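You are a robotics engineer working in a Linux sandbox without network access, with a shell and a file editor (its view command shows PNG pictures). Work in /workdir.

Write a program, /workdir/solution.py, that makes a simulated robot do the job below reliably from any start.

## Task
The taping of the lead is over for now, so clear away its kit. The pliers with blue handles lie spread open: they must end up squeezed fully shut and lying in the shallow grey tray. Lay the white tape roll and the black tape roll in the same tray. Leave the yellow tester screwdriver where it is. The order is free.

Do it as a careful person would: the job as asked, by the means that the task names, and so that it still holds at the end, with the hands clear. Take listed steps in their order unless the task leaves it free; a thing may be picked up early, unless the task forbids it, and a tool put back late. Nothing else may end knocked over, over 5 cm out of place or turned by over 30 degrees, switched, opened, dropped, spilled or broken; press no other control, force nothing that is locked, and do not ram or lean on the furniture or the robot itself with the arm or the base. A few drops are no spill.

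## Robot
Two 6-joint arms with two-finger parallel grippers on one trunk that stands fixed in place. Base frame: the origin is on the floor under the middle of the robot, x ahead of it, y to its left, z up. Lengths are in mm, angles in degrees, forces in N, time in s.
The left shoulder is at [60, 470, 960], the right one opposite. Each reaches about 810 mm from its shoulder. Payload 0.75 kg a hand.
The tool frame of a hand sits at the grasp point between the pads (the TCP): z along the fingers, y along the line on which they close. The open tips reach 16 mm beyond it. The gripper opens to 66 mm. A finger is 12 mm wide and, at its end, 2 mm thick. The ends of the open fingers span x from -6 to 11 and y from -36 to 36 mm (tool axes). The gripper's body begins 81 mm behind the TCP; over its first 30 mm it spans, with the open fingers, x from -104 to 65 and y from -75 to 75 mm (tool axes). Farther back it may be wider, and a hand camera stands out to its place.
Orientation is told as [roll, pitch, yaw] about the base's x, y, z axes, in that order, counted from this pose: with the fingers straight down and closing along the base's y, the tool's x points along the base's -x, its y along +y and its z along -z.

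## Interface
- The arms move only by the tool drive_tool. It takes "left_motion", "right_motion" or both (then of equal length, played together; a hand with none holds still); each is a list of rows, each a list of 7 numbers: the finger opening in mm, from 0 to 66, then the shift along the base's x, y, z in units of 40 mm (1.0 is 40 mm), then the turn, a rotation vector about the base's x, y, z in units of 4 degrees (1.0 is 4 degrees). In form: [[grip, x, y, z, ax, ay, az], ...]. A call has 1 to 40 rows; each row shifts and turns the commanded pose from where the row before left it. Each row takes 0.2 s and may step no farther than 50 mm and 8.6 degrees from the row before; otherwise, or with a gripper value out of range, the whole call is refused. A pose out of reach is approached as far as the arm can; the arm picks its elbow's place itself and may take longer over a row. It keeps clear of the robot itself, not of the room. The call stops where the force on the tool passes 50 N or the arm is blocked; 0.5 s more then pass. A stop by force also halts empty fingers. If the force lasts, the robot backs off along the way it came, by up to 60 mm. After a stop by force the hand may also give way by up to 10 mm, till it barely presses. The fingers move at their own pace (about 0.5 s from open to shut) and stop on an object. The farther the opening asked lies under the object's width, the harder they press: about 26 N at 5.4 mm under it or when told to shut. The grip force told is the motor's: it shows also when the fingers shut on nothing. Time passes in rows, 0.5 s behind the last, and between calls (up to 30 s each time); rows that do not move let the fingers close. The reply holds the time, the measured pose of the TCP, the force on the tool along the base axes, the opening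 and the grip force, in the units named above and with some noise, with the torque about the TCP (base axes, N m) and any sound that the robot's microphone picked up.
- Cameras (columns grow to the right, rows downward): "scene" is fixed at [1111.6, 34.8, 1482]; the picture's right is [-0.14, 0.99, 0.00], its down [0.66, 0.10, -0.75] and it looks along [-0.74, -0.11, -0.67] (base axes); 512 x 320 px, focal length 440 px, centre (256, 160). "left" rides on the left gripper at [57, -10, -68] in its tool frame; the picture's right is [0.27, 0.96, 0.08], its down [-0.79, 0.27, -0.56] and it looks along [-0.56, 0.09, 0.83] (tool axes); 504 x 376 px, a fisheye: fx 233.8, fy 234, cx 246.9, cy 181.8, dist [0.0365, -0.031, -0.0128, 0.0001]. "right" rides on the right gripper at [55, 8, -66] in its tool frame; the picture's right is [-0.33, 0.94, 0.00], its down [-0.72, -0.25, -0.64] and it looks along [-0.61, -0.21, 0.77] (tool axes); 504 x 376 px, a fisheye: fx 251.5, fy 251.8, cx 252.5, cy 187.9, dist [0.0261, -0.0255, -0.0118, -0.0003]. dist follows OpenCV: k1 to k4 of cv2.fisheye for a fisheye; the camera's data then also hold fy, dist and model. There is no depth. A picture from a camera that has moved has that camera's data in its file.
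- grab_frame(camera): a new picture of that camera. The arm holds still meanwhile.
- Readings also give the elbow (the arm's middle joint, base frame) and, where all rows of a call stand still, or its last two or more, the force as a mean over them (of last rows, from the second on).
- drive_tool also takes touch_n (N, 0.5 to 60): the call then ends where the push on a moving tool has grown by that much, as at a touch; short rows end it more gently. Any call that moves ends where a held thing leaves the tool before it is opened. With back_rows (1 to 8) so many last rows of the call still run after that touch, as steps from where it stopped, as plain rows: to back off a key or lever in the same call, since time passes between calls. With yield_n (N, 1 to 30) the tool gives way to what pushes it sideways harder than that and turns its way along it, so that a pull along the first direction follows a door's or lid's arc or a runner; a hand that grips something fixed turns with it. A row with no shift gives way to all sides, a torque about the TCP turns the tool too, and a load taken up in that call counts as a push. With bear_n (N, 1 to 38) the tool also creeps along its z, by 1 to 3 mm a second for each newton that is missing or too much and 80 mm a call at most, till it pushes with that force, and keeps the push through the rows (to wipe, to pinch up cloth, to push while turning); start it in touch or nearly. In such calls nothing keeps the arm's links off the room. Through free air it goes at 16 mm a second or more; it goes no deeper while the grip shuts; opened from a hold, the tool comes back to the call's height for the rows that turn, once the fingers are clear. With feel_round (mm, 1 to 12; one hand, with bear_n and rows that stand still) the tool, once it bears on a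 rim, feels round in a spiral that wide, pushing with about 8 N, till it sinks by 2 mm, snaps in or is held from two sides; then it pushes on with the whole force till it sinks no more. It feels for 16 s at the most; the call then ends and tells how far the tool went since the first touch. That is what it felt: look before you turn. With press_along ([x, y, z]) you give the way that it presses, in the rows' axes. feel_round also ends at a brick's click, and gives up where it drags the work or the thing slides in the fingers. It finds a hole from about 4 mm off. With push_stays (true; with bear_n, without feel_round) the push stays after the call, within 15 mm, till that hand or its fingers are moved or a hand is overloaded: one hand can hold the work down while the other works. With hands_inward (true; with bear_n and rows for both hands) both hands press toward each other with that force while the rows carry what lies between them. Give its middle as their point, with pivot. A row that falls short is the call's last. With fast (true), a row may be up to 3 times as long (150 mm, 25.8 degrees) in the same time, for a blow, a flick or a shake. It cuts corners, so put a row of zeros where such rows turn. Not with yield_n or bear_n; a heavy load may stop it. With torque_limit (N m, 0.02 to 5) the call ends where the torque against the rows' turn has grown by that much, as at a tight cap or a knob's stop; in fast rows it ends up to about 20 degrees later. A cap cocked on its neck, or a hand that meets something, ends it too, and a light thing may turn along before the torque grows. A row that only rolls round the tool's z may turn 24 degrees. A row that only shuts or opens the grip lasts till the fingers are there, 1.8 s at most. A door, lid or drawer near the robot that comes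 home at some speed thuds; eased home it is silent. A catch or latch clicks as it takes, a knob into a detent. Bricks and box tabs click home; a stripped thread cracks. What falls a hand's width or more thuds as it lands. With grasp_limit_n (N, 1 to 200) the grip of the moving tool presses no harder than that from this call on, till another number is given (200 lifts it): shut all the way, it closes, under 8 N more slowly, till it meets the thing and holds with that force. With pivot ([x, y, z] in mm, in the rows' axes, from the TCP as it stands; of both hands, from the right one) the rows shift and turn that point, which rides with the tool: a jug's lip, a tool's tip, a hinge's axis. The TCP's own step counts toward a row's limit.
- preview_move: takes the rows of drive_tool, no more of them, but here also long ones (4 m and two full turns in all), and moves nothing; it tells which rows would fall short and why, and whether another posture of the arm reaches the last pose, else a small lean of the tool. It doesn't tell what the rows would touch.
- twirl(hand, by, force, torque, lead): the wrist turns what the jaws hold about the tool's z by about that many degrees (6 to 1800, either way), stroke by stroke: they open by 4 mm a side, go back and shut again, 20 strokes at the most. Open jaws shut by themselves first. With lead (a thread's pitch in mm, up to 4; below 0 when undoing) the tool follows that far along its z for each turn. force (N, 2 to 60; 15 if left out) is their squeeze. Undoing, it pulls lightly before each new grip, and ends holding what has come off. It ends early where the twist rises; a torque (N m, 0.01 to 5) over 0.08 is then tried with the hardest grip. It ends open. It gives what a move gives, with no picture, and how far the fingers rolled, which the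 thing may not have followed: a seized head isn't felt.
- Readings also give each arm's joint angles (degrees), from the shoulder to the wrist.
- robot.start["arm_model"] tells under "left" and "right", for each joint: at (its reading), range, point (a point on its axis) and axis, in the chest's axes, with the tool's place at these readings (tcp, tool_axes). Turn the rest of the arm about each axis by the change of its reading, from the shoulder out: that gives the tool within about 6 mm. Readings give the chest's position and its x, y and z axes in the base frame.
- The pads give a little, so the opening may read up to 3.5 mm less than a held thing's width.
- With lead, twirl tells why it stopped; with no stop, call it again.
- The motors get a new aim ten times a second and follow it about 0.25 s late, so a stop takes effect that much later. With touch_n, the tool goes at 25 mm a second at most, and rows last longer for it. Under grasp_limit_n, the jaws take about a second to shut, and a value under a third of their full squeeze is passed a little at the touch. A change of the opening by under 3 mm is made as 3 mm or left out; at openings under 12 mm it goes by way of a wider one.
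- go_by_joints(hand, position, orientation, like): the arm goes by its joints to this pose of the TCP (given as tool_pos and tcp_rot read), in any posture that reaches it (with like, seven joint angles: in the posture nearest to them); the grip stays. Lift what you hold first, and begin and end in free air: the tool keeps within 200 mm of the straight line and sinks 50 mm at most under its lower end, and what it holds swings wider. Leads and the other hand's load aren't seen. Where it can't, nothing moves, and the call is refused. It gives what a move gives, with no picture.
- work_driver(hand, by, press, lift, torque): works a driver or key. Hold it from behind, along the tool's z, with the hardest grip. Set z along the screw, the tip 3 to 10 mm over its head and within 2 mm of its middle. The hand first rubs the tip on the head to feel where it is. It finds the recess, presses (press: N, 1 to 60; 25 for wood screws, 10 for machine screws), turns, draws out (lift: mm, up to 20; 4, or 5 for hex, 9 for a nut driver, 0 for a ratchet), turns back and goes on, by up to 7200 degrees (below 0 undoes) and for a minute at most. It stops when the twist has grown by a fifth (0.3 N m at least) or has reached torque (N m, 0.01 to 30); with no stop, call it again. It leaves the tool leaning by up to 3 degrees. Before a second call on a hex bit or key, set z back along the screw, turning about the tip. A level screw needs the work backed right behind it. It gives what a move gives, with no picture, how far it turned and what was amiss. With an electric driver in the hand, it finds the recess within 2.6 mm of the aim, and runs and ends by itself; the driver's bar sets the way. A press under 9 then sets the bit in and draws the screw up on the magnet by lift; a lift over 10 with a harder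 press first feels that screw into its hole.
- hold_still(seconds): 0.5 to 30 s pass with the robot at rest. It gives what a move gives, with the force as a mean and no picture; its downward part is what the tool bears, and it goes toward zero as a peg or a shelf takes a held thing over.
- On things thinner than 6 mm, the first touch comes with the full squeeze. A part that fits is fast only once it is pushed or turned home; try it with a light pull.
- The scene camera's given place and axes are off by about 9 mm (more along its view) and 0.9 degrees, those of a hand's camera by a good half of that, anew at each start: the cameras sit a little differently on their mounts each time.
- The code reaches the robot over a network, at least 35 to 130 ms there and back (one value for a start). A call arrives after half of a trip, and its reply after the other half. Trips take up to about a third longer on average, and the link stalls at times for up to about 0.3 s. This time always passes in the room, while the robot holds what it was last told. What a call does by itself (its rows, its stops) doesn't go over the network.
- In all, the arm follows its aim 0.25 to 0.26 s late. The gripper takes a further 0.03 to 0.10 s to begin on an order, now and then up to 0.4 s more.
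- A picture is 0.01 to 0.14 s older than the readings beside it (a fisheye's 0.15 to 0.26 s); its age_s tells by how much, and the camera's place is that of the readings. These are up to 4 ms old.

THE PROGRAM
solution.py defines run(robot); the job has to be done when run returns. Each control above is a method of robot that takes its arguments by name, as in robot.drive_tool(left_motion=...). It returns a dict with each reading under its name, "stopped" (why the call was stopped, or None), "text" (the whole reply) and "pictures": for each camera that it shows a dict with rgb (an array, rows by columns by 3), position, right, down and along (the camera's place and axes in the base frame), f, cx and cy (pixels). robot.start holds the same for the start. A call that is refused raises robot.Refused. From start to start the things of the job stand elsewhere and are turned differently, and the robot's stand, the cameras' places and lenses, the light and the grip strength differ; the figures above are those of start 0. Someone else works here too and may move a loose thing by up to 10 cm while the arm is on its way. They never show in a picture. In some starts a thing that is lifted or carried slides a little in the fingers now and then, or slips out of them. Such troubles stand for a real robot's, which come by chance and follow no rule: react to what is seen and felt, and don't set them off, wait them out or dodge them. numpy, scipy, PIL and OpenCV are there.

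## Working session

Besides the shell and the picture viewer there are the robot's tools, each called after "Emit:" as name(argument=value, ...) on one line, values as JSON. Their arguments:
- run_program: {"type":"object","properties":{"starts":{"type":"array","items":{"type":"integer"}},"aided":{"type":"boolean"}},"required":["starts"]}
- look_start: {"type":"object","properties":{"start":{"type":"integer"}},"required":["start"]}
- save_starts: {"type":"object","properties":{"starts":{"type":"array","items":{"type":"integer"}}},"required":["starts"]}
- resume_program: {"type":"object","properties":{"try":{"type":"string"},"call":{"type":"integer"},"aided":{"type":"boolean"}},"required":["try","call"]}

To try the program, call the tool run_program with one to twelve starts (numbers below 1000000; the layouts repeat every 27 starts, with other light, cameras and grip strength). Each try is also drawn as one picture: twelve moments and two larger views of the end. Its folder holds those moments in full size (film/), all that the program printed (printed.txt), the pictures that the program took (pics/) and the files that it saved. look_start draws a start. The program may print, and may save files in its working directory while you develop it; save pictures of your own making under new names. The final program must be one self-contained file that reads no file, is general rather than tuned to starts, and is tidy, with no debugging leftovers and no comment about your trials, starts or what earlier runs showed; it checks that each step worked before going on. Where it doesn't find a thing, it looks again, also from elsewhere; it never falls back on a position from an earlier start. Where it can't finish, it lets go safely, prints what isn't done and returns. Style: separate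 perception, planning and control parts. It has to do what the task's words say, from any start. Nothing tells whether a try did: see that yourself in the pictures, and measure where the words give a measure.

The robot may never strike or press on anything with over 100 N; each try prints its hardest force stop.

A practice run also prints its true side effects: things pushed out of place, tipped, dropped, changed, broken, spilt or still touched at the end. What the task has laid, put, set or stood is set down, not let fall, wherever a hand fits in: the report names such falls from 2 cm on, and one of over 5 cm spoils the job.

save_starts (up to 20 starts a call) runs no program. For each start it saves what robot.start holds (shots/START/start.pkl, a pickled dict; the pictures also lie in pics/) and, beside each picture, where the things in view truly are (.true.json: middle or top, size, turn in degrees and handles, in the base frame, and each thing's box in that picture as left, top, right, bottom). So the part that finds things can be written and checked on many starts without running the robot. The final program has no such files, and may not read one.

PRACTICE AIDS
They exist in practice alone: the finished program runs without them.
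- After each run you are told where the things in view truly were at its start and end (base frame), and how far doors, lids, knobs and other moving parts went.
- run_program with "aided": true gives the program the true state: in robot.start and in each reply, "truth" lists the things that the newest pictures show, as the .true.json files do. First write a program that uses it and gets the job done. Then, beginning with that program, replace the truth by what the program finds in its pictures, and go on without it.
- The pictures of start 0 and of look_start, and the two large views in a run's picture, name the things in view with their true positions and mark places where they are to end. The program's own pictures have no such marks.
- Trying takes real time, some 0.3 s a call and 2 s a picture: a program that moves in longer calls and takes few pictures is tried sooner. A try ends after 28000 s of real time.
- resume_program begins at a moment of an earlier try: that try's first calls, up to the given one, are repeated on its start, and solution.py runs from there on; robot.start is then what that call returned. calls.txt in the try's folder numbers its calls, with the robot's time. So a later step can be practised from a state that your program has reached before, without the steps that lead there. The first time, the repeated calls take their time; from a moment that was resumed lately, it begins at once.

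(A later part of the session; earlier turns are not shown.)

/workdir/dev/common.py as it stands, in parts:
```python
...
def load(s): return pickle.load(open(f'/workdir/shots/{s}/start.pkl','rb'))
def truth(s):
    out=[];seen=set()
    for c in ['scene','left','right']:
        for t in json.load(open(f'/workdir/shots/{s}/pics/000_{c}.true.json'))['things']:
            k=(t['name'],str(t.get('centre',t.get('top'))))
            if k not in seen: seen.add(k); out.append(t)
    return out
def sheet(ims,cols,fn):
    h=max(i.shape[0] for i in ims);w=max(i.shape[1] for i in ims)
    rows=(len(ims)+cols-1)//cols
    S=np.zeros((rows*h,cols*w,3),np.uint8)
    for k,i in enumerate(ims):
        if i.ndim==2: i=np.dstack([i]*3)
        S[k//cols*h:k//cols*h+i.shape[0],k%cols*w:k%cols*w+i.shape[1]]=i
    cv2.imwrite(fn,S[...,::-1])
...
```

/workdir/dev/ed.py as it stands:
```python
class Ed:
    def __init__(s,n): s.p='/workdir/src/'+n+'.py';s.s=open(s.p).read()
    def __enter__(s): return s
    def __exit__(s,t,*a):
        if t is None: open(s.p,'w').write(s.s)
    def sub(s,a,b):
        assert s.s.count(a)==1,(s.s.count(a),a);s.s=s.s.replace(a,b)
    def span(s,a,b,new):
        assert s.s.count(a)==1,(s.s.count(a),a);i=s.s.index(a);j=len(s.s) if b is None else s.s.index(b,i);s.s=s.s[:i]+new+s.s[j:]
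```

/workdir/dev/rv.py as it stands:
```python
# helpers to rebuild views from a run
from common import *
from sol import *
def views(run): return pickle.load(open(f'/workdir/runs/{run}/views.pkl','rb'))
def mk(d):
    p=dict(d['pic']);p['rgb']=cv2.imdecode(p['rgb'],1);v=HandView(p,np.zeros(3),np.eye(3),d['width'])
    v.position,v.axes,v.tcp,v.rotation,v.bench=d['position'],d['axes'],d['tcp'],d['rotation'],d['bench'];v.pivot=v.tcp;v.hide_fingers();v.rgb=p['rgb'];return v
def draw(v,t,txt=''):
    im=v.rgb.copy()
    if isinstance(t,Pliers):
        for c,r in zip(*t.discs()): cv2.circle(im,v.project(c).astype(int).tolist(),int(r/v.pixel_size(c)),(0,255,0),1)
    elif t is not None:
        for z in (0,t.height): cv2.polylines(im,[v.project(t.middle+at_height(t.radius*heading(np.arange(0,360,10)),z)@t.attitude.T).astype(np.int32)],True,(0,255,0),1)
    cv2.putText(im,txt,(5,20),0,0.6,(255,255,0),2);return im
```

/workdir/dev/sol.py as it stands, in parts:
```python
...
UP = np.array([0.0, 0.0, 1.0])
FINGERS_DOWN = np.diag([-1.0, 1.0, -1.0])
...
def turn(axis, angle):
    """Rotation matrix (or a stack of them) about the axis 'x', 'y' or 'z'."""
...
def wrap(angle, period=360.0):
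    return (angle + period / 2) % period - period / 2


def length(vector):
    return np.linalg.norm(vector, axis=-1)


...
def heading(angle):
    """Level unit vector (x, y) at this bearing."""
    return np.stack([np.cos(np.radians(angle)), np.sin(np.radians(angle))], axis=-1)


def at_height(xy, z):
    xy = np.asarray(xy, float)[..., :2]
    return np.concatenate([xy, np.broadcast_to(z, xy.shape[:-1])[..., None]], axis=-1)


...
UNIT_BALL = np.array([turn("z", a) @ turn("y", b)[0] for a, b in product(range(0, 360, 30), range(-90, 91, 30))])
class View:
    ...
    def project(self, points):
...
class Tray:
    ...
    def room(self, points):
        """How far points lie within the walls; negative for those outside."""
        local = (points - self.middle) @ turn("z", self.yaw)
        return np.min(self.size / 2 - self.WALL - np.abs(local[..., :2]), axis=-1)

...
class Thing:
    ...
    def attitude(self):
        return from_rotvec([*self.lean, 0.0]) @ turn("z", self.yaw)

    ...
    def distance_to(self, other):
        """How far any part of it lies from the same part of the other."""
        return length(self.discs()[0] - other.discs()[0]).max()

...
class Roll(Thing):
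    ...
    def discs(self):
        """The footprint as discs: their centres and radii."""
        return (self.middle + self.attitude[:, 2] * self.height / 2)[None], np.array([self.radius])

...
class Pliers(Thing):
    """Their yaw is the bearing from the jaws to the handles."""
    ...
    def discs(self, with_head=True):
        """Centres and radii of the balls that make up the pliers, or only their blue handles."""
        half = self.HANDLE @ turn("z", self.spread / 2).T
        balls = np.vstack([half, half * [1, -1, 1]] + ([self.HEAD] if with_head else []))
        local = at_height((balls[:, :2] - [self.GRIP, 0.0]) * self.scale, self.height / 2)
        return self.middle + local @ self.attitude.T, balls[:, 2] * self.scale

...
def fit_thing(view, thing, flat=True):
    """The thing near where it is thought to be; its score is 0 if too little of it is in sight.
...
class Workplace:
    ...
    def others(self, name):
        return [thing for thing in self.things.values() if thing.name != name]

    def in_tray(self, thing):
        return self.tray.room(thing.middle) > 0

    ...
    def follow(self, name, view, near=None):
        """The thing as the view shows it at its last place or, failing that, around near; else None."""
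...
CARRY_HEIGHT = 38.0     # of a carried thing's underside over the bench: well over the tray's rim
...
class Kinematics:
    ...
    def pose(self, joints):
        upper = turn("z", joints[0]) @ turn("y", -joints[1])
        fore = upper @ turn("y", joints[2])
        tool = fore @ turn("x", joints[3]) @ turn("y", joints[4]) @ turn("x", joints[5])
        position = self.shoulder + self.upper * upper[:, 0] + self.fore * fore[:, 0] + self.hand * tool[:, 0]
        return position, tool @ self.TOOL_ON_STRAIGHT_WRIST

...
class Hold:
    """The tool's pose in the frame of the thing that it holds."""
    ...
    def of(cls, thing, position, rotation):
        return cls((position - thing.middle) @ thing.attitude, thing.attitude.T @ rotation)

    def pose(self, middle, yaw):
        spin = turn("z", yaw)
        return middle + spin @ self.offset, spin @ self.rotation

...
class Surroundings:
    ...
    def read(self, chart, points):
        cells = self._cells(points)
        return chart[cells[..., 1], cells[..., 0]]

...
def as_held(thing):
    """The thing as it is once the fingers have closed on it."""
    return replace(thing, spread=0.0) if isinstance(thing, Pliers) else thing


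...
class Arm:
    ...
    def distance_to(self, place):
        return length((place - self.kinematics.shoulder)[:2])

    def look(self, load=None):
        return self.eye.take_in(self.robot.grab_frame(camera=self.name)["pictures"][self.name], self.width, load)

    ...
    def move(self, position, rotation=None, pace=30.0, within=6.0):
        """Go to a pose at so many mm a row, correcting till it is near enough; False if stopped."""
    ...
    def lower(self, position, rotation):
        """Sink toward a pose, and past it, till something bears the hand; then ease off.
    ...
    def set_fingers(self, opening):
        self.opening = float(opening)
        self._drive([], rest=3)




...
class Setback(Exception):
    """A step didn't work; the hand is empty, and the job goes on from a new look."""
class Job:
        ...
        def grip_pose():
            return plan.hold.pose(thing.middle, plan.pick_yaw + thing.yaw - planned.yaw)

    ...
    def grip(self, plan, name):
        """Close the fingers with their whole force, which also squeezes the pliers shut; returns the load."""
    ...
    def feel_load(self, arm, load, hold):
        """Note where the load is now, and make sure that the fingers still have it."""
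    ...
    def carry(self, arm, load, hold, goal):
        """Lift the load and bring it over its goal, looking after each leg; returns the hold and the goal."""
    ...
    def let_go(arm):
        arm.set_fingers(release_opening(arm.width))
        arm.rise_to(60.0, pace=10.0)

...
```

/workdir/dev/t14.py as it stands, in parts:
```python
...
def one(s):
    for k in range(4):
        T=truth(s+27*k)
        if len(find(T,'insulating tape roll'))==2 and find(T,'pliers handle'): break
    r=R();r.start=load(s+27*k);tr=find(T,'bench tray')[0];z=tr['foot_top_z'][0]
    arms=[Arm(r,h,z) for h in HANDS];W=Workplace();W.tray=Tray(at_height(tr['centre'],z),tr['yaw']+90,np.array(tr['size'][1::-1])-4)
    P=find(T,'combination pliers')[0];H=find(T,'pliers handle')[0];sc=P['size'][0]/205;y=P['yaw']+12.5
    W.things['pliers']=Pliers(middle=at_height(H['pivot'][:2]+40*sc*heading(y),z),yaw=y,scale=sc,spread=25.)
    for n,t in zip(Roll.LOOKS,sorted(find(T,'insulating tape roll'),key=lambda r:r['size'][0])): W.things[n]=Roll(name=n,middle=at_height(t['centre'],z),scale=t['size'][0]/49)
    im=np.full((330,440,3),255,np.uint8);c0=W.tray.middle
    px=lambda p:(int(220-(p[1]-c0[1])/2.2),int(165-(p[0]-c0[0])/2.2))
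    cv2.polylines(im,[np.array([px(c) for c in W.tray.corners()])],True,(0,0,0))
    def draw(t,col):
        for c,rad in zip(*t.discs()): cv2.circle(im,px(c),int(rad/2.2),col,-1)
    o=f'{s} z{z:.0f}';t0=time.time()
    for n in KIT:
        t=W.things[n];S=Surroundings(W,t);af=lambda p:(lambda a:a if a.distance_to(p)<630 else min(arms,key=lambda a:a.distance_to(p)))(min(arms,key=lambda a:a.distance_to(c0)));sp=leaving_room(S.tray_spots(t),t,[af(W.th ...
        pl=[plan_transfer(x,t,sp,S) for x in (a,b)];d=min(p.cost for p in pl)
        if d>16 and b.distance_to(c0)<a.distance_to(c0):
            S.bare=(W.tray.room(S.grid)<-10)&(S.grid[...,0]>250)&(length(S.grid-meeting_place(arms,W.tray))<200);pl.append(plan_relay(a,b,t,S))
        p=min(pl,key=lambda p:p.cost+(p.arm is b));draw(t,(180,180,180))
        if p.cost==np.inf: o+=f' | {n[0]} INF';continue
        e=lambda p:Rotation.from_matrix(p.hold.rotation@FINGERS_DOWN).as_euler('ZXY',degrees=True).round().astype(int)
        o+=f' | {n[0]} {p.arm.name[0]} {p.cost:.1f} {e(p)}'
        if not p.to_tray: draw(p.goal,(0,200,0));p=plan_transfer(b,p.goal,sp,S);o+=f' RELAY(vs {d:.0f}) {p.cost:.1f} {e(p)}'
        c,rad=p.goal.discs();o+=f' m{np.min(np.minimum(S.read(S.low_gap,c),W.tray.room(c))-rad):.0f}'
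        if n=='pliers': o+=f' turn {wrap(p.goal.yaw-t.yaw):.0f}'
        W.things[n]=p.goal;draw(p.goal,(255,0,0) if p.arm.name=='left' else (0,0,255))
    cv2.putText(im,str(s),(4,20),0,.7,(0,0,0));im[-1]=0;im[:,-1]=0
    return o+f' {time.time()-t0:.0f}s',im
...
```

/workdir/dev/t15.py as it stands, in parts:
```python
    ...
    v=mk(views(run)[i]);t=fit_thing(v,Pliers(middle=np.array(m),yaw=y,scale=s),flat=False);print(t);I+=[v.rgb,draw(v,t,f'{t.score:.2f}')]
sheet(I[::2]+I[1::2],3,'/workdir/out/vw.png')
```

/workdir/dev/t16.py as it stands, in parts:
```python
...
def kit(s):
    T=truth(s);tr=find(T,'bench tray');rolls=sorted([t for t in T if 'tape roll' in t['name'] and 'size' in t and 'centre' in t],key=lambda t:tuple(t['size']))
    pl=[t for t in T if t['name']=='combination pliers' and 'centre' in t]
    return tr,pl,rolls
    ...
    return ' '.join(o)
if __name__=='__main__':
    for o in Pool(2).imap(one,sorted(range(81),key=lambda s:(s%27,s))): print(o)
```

```bash
cd /workdir/dev && export OMP_NUM_THREADS=1 OPENBLAS_NUM_THREADS=1 && cat > raw.sh <<'EOF'
#!/bin/sh
awk -v a=${2:-0} -v b=${3:-99999} '$1>=a && $1<=b' /workdir/runs/$1/log.txt | grep -v 'fit_tray' | sed -e 's/ l\[0. 0.\]//g' -e 's/\([0-9]\)\.0\([],t ]\)/\1\2/g' -e 's/ [0-9.]*s$//' -e 's/  */ /g' -e 's/,//g' | cut -c1-${W:-140}
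EOF
chmod +x raw.sh; ./raw.sh 012_start26 33 53 | head -32; echo; ./raw.sh 012_start27 30 48 | head -30; cat > t18.py <<'EOF'
# t18.py RUN:look ... : views with the next fit drawn
from rv import *
import sys,re
ims=[]
for a in sys.argv[1:]:
    run,k=a.split(':');k=int(k);v=mk(views(run)[k]);L=open(f'/workdir/runs/{run}/log.txt').read().split(f'LOOK#{k} ')[1].split('LOOK#')[0]
    m=re.search(r'fit_thing +-> <([a-z ]*) \[([^]]*)\] y(\S+) l\[([^]]*)\] s(\S+) (\S+) sc(\S+)>',L);t=None
    if m:
        kw=dict(name=m[1],middle=np.array(m[2].split(),float),yaw=float(m[3]),lean=np.array(m[4].split(),float),scale=float(m[5]))
        t=Pliers(spread=float(m[6]),**kw) if m[1]=='pliers' else Roll(**kw)
    im=v.rgb.copy()
    if isinstance(t,Pliers):
        mask=np.zeros(im.shape[:2],np.uint8)
        for c,r in zip(*t.discs(False)): cv2.fillConvexPoly(mask,cv2.convexHull(v.project(c+r*UNIT_BALL).astype(np.int32)),1)
        cv2.drawContours(im,cv2.findContours(mask,0,1)[0],-1,(0,255,0),1)
    else: im=draw(v,t)
    im=(255*(im/255.)**0.7).astype(np.uint8);cv2.putText(im,a[9:]+(f' {m[7]}' if m else ''),(5,20),0,0.6,(255,255,0),2);ims.append(im)
sheet(ims,min(3,len(ims)),'/workdir/out/vw.png')
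EOF
python t18.py 012_start26:5 012_start27:5 011_start18:5 012_start23:5 012_start23:6 012_start24:14
```

```text
 34.1 . r 25 [333.4 -323.3 877.1] [-0.9 6.2 -69.6] [-11.7 -4.3 -1.7] 65.9 
 36.1 . r 7 [329.3 -325.8 809.3] [-0.8 7.4 -70.3] [2.4 2.8 7.2] 65.9 
 36.1 LOOK#4 right [ 329.3 -325.8 809.3] bench 711.7~3 [ 1.4 -0.2 -2.4] 0.5s now25 pliers[312 -334 722]y-84t0 W[345 170 723]y147t0 B[444 198
 36.1 fit_thing -> <pliers [ 326. -317.6 711.7] y289.2 s1.041 25.6 sc0.98>
 38.6 . r 6 [327.7 -323 758.5] [-0.5 8.4 -69] [4.2 2.4 6.9] 65.9 
 39.6 . r 2 [324.8 -321.3 756.5] [-1 9 -68.2] [-9.4 -4.5 3.8] 65.9 
 40.6 . r 2 [326.5 -321.1 758.1] [-1 8.7 -69] [-4 -2.8 -10.2] 65.9 
 40.6 LOOK#5 right [ 326.5 -321.1 758.1] bench 712.8~2.1 [ 1.3 -0.5 -2.4] 0.4s now25 pliers[312 -334 722]y-84t0 W[345 170 723]y147t0 B[444 1
 40.6 fit_thing -> <pliers [ 325. -316.5 712.8] y289.7 s1.025 26.1 sc0.97>
 42 . r 1 [328.1 -320.2 756.6] [-0.5 8.7 -68.9] [-9.2 -4.9 5.2] 65.9 
 42.8 . r 1 [325.6 -320.3 751.2] [-1.2 9 -68.4] [-8.2 -3.9 5.9] 65.9 
 43.5 . r 1 [327.1 -320.2 748.2] [-1.1 8.8 -69] [-7.6 -3.9 6.8] 65.9 
 44.3 . r 1 [327.6 -319.1 744.2] [-0.7 9 -68.2] [-4.3 -1.1 5.8] 65.9 
 45.1 . r 1 [327.1 -319.2 740.7] [-0.7 9 -68.3] [-5.2 -1.9 7.1] 65.9 
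 45.9 . r 1 [327.3 -319.6 739.9] [-0.8 8.8 -68.7] [-10 -5.4 12.1] 65.9 
 46.7 . r 1 [328.7 -318.2 739.1] [-0.3 9 -68.3] [-5.2 -2.9 22.3] 65.9 
 47.5 . r 1 [329.9 -317.3 739.3] [0.2 9.1 -68.5] [-9.5 -5.6 32.7] 65.9 
 48.4 . r 1 [329.9 -317.5 739.4] [0 9 -69.1] [-0.5 -0.5 8.7] 65.9 
 48.4 lower right [ 326.3 -320.2 728.8] -> 10.6
 48.4 stow SETBACK the fingers didn't come to rest beside it
 50.8 . r 9 [330.4 -316.6 832.7] [-0.3 9.1 -69.1] [-2.6 -0.4 -10.4] 65.9 

 31.5 . r 17 [569.5 -249.1 940.3] [0.5 -24.4 -40.4] [21.4 13.9 1.1] 66 
 33.5 . r 7 [570.4 -249.3 872.5] [1.8 -23.7 -42] [4.6 4.4 6.7] 66 
 33.5 LOOK#4 right [ 570.4 -249.3 872.5] bench 783.5~2.4 [-0.8 3.3 0.7] 0.5s now25 pliers[565 -278 791]y-51t0 W[440 181 792]y19t0 B[465 289 
 33.5 fit_thing -> <pliers [ 570.5 -247.8 783.5] y322 s1.098 25.7 sc0.97>
 35.7 . r 5 [569.6 -248.2 832] [2.7 -22.3 -39.8] [4.9 3.6 5.9] 66 
 35.7 LOOK#5 right [ 569.6 -248.2 832. ] bench 784.6~1.7 [-1. 3.1 0.7] 0.4s now25 pliers[565 -278 791]y-51t0 W[440 181 792]y19t0 B[465 289 7
 35.7 fit_thing -> <pliers [ 570.2 -247.4 784.6] y322.5 s1.084 26.6 sc0.93>
 37 . r 1 [570.1 -249.1 828.9] [2.8 -22.2 -39.8] [3.5 2.9 5.1] 66 
 37.8 . r 1 [570 -248.8 825.2] [2.8 -22.1 -39.7] [4.3 3.4 6.2] 66 
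 38.6 . r 1 [569.6 -249.4 819.3] [2.5 -22 -39.6] [-1 1 5.7] 66 
 39.4 . r 1 [569.7 -249.3 817] [2.5 -22 -39.6] [-1.2 0.6 5.1] 66 
 40.2 . r 1 [571 -248.5 816.3] [3 -22.2 -39.7] [3.3 2.2 5.2] 66 
 41 . r 1 [572.3 -248.1 815] [3.3 -22.3 -39.8] [3.2 2.5 6.5] 66 
 41.8 . r 1 [573.3 -247.9 814.4] [3.6 -22.5 -40] [-1 0.4 9.8] 66 
 42.6 . r 1 [574.4 -247.4 814.2] [4 -22.6 -40.2] [-0.2 1.1 11.6] 66 
 43.4 . r 1 [575.2 -246.8 814.5] [4.3 -22.8 -40.2] [-0.8 0.6 2.1] 66 
 43.4 lower right [ 569.6 -246.9 802.3] -> 12.2
 43.4 stow SETBACK the fingers didn't come to rest beside it
 45.7 . r 9 [576.9 -244.3 907.8] [5.2 -22.7 -40] [-2.7 -0.7 -9.2] 66 
```

View /workdir/out/vw.png

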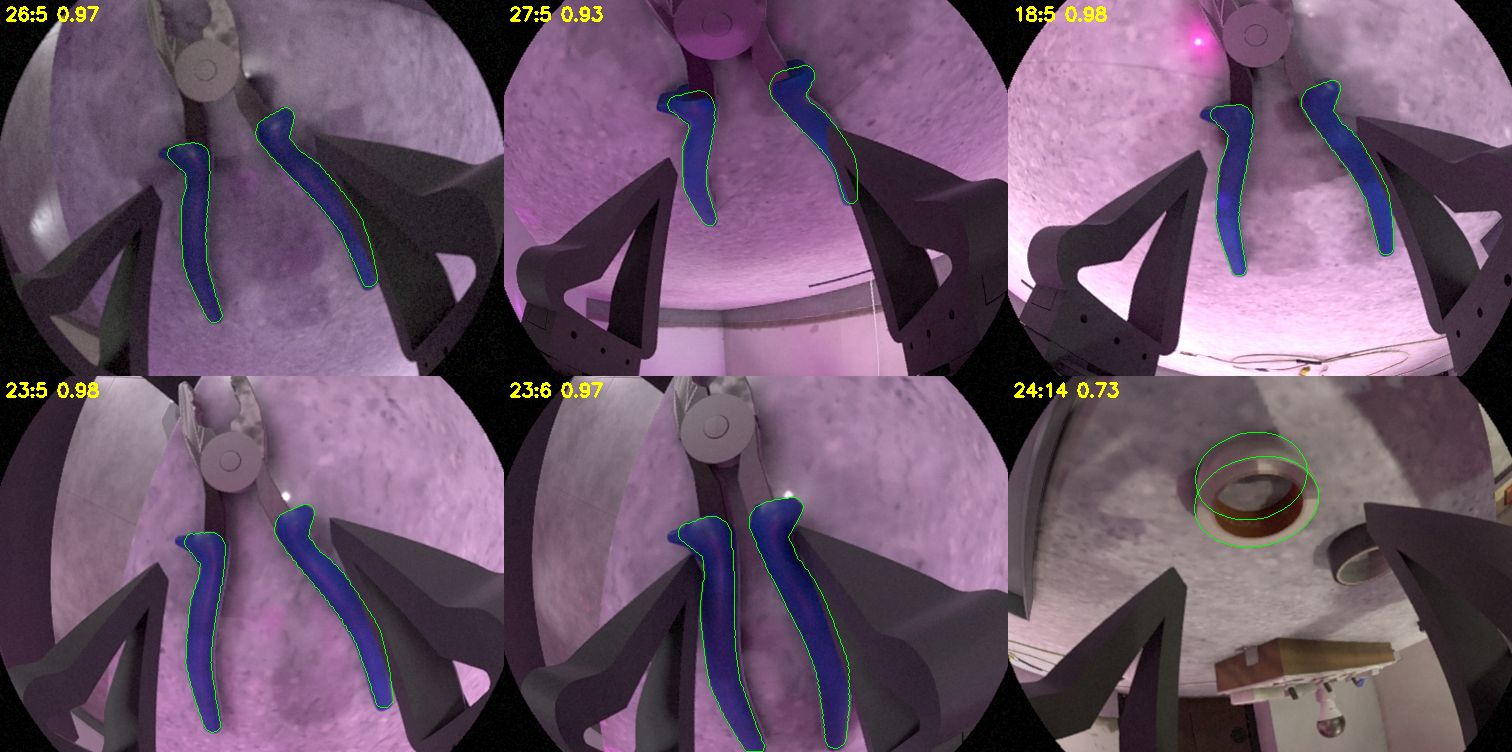

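```bash
cd /workdir/dev && export OMP_NUM_THREADS=1 OPENBLAS_NUM_THREADS=1 && cat > t19.py <<'EOF'
from rv import *
import sys,re
def fitof(run,k):
    L=open(f'/workdir/runs/{run}/log.txt').read().split(f'LOOK#{k} ')[1].split('LOOK#')[0]
    m=re.search(r'fit_thing +-> <(pliers) \[([^]]*)\] y(\S+) l\[([^]]*)\] s(\S+) (\S+) sc(\S+)>',L)
    return m and Pliers(middle=np.array(m[2].split(),float),yaw=float(m[3]),scale=float(m[5]),spread=float(m[6]),score=float(m[7]))
def tp(d):
    a=[t for t in d['truth'] if t['name']=='pliers handle'][0];b=[t for t in d['truth'] if t['name']=='combination pliers'][0]
    A,B=np.array(a['centre'][:2]),np.array(b['centre'][:2]);yaw=b['yaw']+a['now']/2
    return (A+B)/2-heading(yaw)*(59-4*a['now']/25),yaw
if __name__=='__main__':
  for run in sorted(glob.glob('/workdir/runs/01[12]_*')):
    run=run.split('/')[-1];V=views(run)
    k=[k for k,d in enumerate(V) if d['width']<60][0]
    (p0,y0),(p1,y1)=tp(V[k-1]),tp(V[k]);f0=fitof(run,k-1);f1=fit_thing(mk(V[k]),replace(as_held(f0),middle=at_height(f0.middle,V[k]['bench'])))
    piv=lambda f:f.middle[:2]-heading(f.yaw)*40*f.scale
    R=turn('z',y0)[:2,:2];d=V[k];pad=d['tcp']+d['rotation']@[2.5,0,8.5]
    h=Rotation.from_matrix(f1.attitude.T@d['rotation']@FINGERS_DOWN).as_euler('ZXY',degrees=True)
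    print(run,d['arm'][0],h.round(),'true',((p1-p0)@R).round(),round(wrap(y1-y0)),'seen',((piv(f1)-piv(f0))@R).round(),round(wrap(f1.yaw-f0.yaw)),'yawerr',round(wrap(f0.yaw-y0)),round(wrap(f1.yaw-y1)),'pad',(((pad[:2]-piv(f1))@turn('z',f1.yaw)[:2,:2])/f1.scale).round(),f'w{d["width"]/f0.scale:.1f} s{f0.scale:.2f}')
EOF
python t19.py; python -c "
from common import *
print([t for t in truth(0) if 'pliers' in t['name']])"
```

```text
011_start11 r [ 3. -0. -0.] true [-8. -1.] -4 seen [-6. -0.] -3 yawerr 0 1 pad [47. -0.] w39.6 s0.93
011_start12 r [  4.  -0. -10.] true [-8.  3.] -4 seen [-6.  4.] -4 yawerr 0 0 pad [47. -1.] w39.5 s0.97
011_start13 r [-175.   -0.   25.] true [-7.  4.] -6 seen [-9.  5.] -5 yawerr 0 0 pad [48. -1.] w41.8 s0.99
011_start14 r [  3.  -0. -10.] true [-7. -0.] -2 seen [-5.  1.] -3 yawerr 1 1 pad [47. -0.] w39.0 s1.05
011_start15 l [  5.  -9. -10.] true [-6.  2.] -4 seen [-4.  4.] -5 yawerr 0 -1 pad [45. -1.] w37.5 s1.08
011_start16 r [  4.   0. -20.] true [-5.  1.] -2 seen [-4.  3.] -4 yawerr 2 1 pad [45. -0.] w40.6 s0.96
011_start17 r [-177.    0.   14.] true [-7.  1.] -2 seen [-8.  2.] -3 yawerr -1 -2 pad [45. -2.] w45.2 s0.99
011_start18 r [ 4.  0. -0.] true [-7.  6.] -3 seen [-7.  5.] -3 yawerr 0 1 pad [47. -1.] w38.4 s1.06
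011_start19 r [ 3. -0.  4.] true [-6. -1.] -2 seen [-4. -0.] -2 yawerr 0 1 pad [47. -0.] w38.9 s0.96
011_start20 r [ 3.  6. -0.] true [-5.  2.] -4 seen [-4.  2.] -3 yawerr 0 1 pad [47. -1.] w38.9 s0.96
011_start8 l [  6.  -4. -31.] true [-2. -1.] -4 seen [1. 2.] -6 yawerr 0 -2 pad [42. -1.] w39.0 s1.08
011_start9 r [  2.  -2. -24.] true [-9. -2.] -2 seen [-3. -3.] -2 yawerr 0 1 pad [41.  0.] w38.9 s1.09
012_start21 r [  3.   0. -21.] true [-6.  0.] -2 seen [-6.  2.] -3 yawerr 2 1 pad [46. -0.] w39.5 s1.08
012_start22 r [ 3.  0. 15.] true [-9.  3.] -4 seen [-10.   4.] -3 yawerr 0 0 pad [48. -1.] w38.9 s1.05
012_start23 r [ 1. -3. 25.] true [-8.  1.] -2 seen [-8.  2.] -2 yawerr 1 0 pad [49.  1.] w36.1 s1.07
012_start24 r [ 2. -0.  0.] true [-6.  0.] -4 seen [-5. -1.] -2 yawerr 0 1 pad [47.  0.] w39.0 s0.94
012_start25 r [ 4. -0. -0.] true [-10.   3.] -4 seen [-9.  4.] -3 yawerr 1 1 pad [47. -1.] w37.6 s1.07
012_start26 r [ 3. -0.  0.] true [-4. -1.] -3 seen [-5. -1.] -2 yawerr 1 1 pad [46.  0.] w38.6 s1.04
012_start27 r [  4.   0. -20.] true [-5.  3.] -4 seen [-6.  5.] -4 yawerr 2 2 pad [47. -0.] w39.1 s1.08
012_start28 r [ 3. -0.  0.] true [-6.  2.] -4 seen [-6.  3.] -3 yawerr 1 1 pad [47. -0.] w39.3 s0.97
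012_start29 r [  4.   0. -10.] true [-7.  3.] -2 seen [-7.  4.] -3 yawerr 1 0 pad [47. -1.] w39.1 s1.04
012_start30 r [3. 0. 1.] true [-8.  3.] -2 seen [-7.  6.] -4 yawerr 1 0 pad [47.  0.] w38.5 s1.07
012_start37 r [ 5. -0. 15.] true [-6.  3.] -4 seen [-6.  4.] -5 yawerr 0 0 pad [49. -1.] w40.0 s0.95
012_start70 r [ 3. -5. 26.] true [-9.  2.] -2 seen [-9.  3.] -2 yawerr 1 0 pad [50.  1.] w39.1 s0.98
[{'name': 'pliers handle', 'centre': [602.0, -244.0, 791.0], 'moves': 'turns', 'axis': [0.0, 0.0, 1.0], 'pivot': [536.0, -227.0, 791.0], 'now': 25.0, 'shut_open': [0.0, 32.0], 'box': [115, 194, 186, 276]}, {'name': 'combination pliers', 'centre': [565.0, -278.0, 791.0], 'size': [224.0, 49.0, 16.0], 'yaw': -51.0, 'tilt': 0, 'foot_top_z': [783.0, 799.0], 'box': [86, 201, 194, 239]}]
```

```bash
cd /workdir/dev && export OMP_NUM_THREADS=1 OPENBLAS_NUM_THREADS=1 && cat > t20.py <<'EOF'
from t19 import *
ims=[]
for a in '012_start23:5 012_start70:5 011_start13:5 011_start17:5 012_start26:5 011_start18:5'.split():
    run,k=a.split(':');k=int(k);d=views(run)[k];v=mk(d);f=fitof(run,k);r=0.2
    X,Y=np.meshgrid(np.arange(0,70,r),np.arange(45,-45,-r))
    P=f.middle+at_height((np.stack([X-40,Y],-1))*f.scale,f.height/2)@f.attitude.T
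    uv=v.project(P).astype(np.float32);im=cv2.remap(v.rgb,uv[...,0],uv[...,1],cv2.INTER_CUBIC);im=(255*(im/255.)**0.6).astype(np.uint8)
    for s in(-1,1): cv2.rectangle(im,(int(34/r),int((45-s*33/f.scale)/r)),(int(46/r),int((45-s*35/f.scale)/r)),(255,255,0),1)
    e=(v.position-f.middle)@f.attitude;cv2.putText(im,a[9:]+str(e.round().astype(int)),(5,20),0,0.6,(0,255,0),2)
    cv2.line(im,(0,225),(350,225),(0,255,0),1);ims.append(im)
sheet(ims,3,'/workdir/out/vw.png')
EOF
python t20.py
```

```text
(no output)
```

View /workdir/out/vw.png

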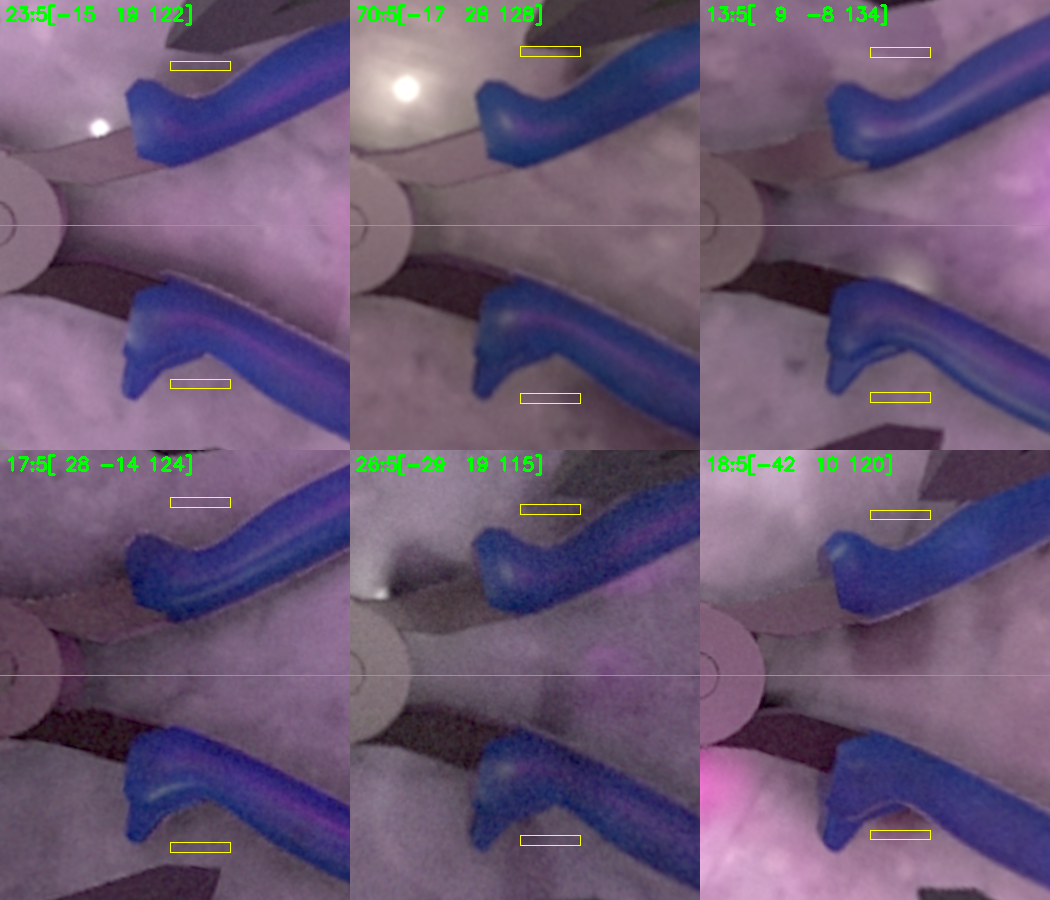

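```bash
cd /workdir/dev && export OMP_NUM_THREADS=1 OPENBLAS_NUM_THREADS=1 && W=125 ./raw.sh 012_start70 60 122 | grep -v renew | awk '!/ \. r/ || $1>100' | head -60; python t18.py 012_start70:6 012_start70:11 012_start70:12 012_start29:10 012_start23:14 012_start23:15
```

```text
 63.8 lower right [ 312.6 -301.7 713.2] -> -0.2
 65.2 LOOK#6 right [ 313.9 -300.8 713. ] bench 694.1~1.8 [0.7 1.5 2. ] 0.4s now-0 pliers[305 -300 704]y-67t0 W[353 252 705]y-
 65.2 fit_thing -> <pliers [ 306.1 -286.5 694.1] y293.2 s0.977 0.4 sc0.97>
 65.2 grip pliers -> <pliers [ 306.1 -286.5 694.1] y293.2 s0.978 0 sc0.97>
 67.4 LOOK#7 right [ 312.6 -300.8 749.2] bench 693.9~2.5 [0.5 1.4 1.9] 0.4s now-0 pliers[304 -301 740]y-67t1 W[353 252 705]y-
 67.4 fit_thing -> <pliers [ 304.7 -286.7 730.8] y-66.8 l[1.1 1.1] s0.978 0.4 sc0.97>
 77.2 LOOK#8 right [ 323.8 -300.2 749.5] bench 692.7~2.5 [-1.4 1.5 1.4] 0.4s now-0 pliers[327 -313 741]y20t3 W[353 252 705]y-
 77.2 fit_thing -> <pliers [ 308.9 -308. 731.1] y20.7 l[-3.3 1.9] s0.978 0.4 sc0.95>
 84.8 LOOK#9 right [ 396.3 -243.5 746.3] bench 692.7~2.4 [-2.2 0.8 1.6] 0.4s now-0 pliers[409 -253 738]y78t4 W[353 252 705]y-
 84.8 fit_thing -> <pliers [ 395.4 -260.3 728. ] y80 l[-4.1 -1.2] s0.978 0.1 sc0.97>
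 89.7 LOOK#10 right [ 432.6 -154.5 745.8] bench 693.9~2.4 [-2.2 0.5 1.5] 0.4s now-0 pliers[447 -158 736]y117t4 W[353 252 705]
 89.7 fit_thing -> <pliers [ 441.6 -168.6 728.3] y118.8 l[-3.1 -2.3] s0.978 -0.1 sc0.96>
 96.6 LOOK#11 right [431.3 -37.5 747.6] bench 694.9~2.4 [-2.1 0.3 1.1] 0.3s now-0 pliers[443 -37 736]y156t4 W[353 252 705]y-1
 96.6 fit_thing -> <pliers [447.1 -43.4 734. ] y157.2 l[-1.4 -5.6] s0.978 -0.5 sc0.90>
 101.7 . r 19 [380.5 77.2 745.4] [-6 21.8 -163.4] [-11.9 -25.6 2.7] 37.5 
 102.7 . r 2 [379.8 78.3 743.2] [-6.7 21.5 -162.5] [13.9 29.1 -12.7] 37.5 
 103.6 . r 2 [380.1 79.4 746.2] [-7.2 21.6 -163.3] [0.8 0.8 -11] 37.5 
 103.6 LOOK#12 right [380.1 79.4 746.2] bench 694.9~6.4 [-2.1 0.3 1.1] 0.3s now-0 pliers[385 82 730]y-164t5 W[353 252 705]y-1
 103.6 fit_thing -> <pliers [395.3 85.4 728.1] y-162.9 l[ 0.6 -1.7] s0.978 -0.9 sc0.85>
 105.3 . r 2 [381.3 86.9 751.4] [-7.5 21.8 -163.2] [-12 -27 2.7] 37.5 
 106.2 . r 2 [380.7 85.2 748.2] [-6.8 21.9 -162.2] [9.1 18.3 -11.6] 37.5 
 106.2 carry right -> (<hold [15.5 0.5 15.2] [ 3.3 -4.8 20.9]> <pliers [395.3 89.8 697.9] y197.5 s0.975 0 sc0.98>)
 107 . r 1 [382 85.5 748.2] [-6.8 22.3 -162] [-3.5 -7.7 0.4] 37.5 
 107.8 . r 1 [382.7 86.7 746.9] [-7.2 22.6 -162.2] [-7.8 -13.5 3.6] 37.5 
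 108.5 . r 1 [381.6 85.5 738.5] [-7 22.1 -162.4] [-9.9 -18.2 4] 37.5 
 109.3 . r 1 [381 85.8 735.5] [-7.3 21.9 -162.7] [-10.6 -20.2 2.6] 37.5 
 110.2 . r 1 [379.8 84.7 730.7] [-7 21.6 -162.6] [-9.2 -17.4 4.8] 37.5 
 111 . r 1 [380 84.6 725.9] [-6.9 21.5 -162.5] [-12.7 -24.6 4.2] 37.5 
 111.8 . r 1 [382 86.6 726.1] [-7 22.1 -162.6] [-6.1 -10.6 3.2] 37.5 
 112.6 . r 1 [382.3 87.7 725.7] [-7.3 22.2 -162.7] [-8.7 -17.3 5.9] 37.5 
 113.9 . r 1 [384.3 89.6 725.8] [-7.9 22.8 -163.4] [-10.8 -23.1 8.3] 36 
 114.6 . r 1 [384.5 90.4 727.1] [-8 22.9 -163.2] [-10.7 -20.8 3.3] 35.2 
 114.6 lower right [380.7 84.7 713.1] -> 14
 116.3 . r 4 [385.8 94.9 754] [-7.9 22.4 -163] [-9.8 -19.6 1.7] 0 stopped in row 4 (right hand): the held thing left the tool
 117.4 . r 3 [385.8 94.9 754] [-7.9 22.4 -163] [-10.2 -20.3 0.8] 0 
 119.4 . r 7 [392.9 103.4 830.5] [-10.5 25.7 -164.1] [0.2 -1.9 -8.5] 0 
 120.8 . r 4 [385.8 95.5 818.6] [-8.3 22.7 -163.1] [-4.1 -8.1 2.8] 0 
 120.8 carry SETBACK slipped out of the fingers
 120.8 stow SETBACK slipped out of the fingers
```

View /workdir/out/vw.png

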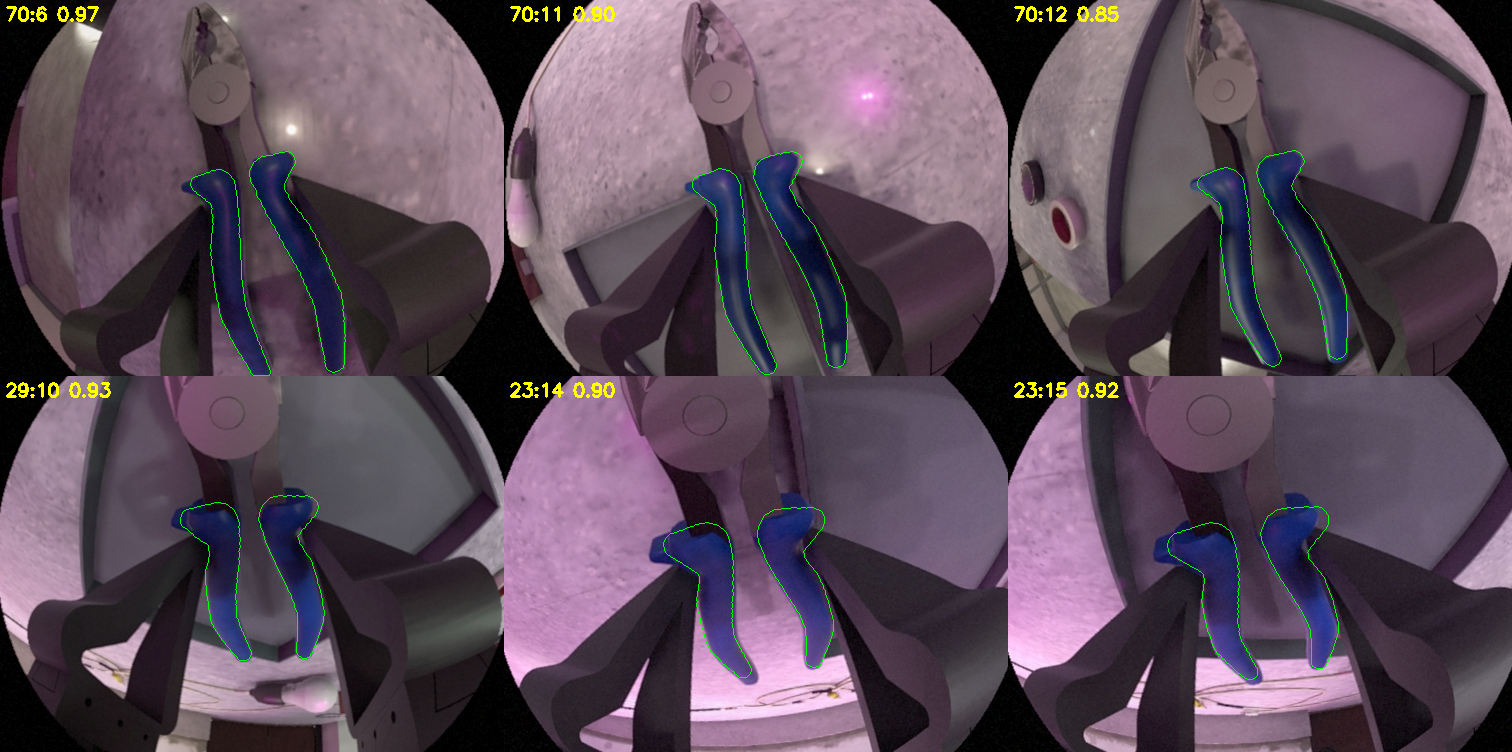

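```bash
cd /workdir/dev && export OMP_NUM_THREADS=1 OPENBLAS_NUM_THREADS=1 && python - <<'EOF'
from ed import Ed
with Ed('d_things') as e:
    e.sub('"white roll": 0.75','"white roll": 0.66')
with Ed('g_job') as e:
    e.span('''        def grip_pose():''','''    def grip(self''','''        def hover(height):
            """The last stretch down runs along the fingers, so that they sweep no more room than they fill."""
            return position + HOVER * rotation[:, 2] / rotation[2, 2] + (height - HOVER) * UP

        position, rotation = plan.hold.pose(thing.middle, plan.pick_yaw)
        arm.move(hover(arm.position[2] - position[2]), rotation, within=20.0)
        for height, within in [(80.0, 8.0)] + 3 * [(HOVER, 1.5)]:
            if not arm.move(hover(height), rotation, pace=20.0, within=within):
                raise Setback("the arm was stopped on its way down")
            thing = workplace.follow(name, arm.look(), thing.middle)
            if not thing or thing.distance_to(planned) > 25.0:
                raise Setback("no longer where it was seen")
            position, rotation = plan.hold.pose(thing.middle, plan.pick_yaw + thing.yaw - planned.yaw)
            if height == HOVER and length(np.cross(position - arm.position, rotation[:, 2])) < 2.0:
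                break
        if arm.lower(position, rotation) > 5.0:
            raise Setback("the fingers didn't come to rest beside it")

''')
    e.sub('''WORK_REACH =''','''HOVER = 30.0                            # height of the fingertips for the last look before a grip
WORK_REACH =''')
    e.sub("seen.distance_to(load) > 8.0","seen.distance_to(load) > 10.0")
    e.sub("if above < 12.5 or","if above < (18.0 if isinstance(load, Pliers) else 12.0) or")
EOF
cat > sabotage.py <<'EOF'


# ---- DEV: drops on purpose, to test the recovery ----
_deliver=Job.deliver
def _drop(self,plan,load):
    done=self.__dict__.setdefault('dropped',set())
    if load.name in done or not plan.to_tray: return _deliver(self,plan,load)
    done.add(load.name);rng=np.random.default_rng(int(abs(self.robot.start['left_tool_pos'][0]*10+self.scene.position[0]*7))+len(done))
    arm,hold=plan.arm,Hold.of(load,plan.arm.position,plan.arm.rotation);W=self.workplace
    hold,goal=self.carry(arm,load,hold,plan.goal)
    line=np.linspace(goal.middle,load.middle,400);want=rng.uniform(-60,50) if load.name=='pliers' else rng.uniform(-18,18)
    pt=line[np.argmin(abs(W.tray.room(line)-want))];how=f'rim{want:.0f}'
    inside=[t for t in W.others(load.name) if W.in_tray(t)]
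    if inside and rng.random()<0.4:
        t=inside[rng.integers(len(inside))];c=t.discs()[0];pt=c[np.argmin(length(c-goal.middle))]+rng.normal(0,8,3);how='on '+t.name
    arm.move(*hold.pose(at_height(pt,arm.eye.bench+CARRY_HEIGHT),goal.yaw),pace=16.,within=4.)
    print('DROP',load.name,how)
    arm.set_fingers(66.);arm.move(arm.position+25*UP);arm.set_fingers(0.)
    self.feel_load(arm,load,hold);self.let_go(arm)
Job.deliver=_drop
EOF
cat > build.sh <<'EOF'
#!/bin/sh
cd /workdir; cat src/*.py > dev/sol.py
[ "$1" = dev ] && cat dev/sol.py dev/harness.py > solution.py
[ "$1" = drop ] && cat dev/sol.py dev/sabotage.py dev/harness.py > solution.py
[ "$1" = final ] && cp dev/sol.py solution.py
python -c "import ast;ast.parse(open('dev/sol.py').read())"
EOF
./build.sh drop && echo built
```

```text
built
```

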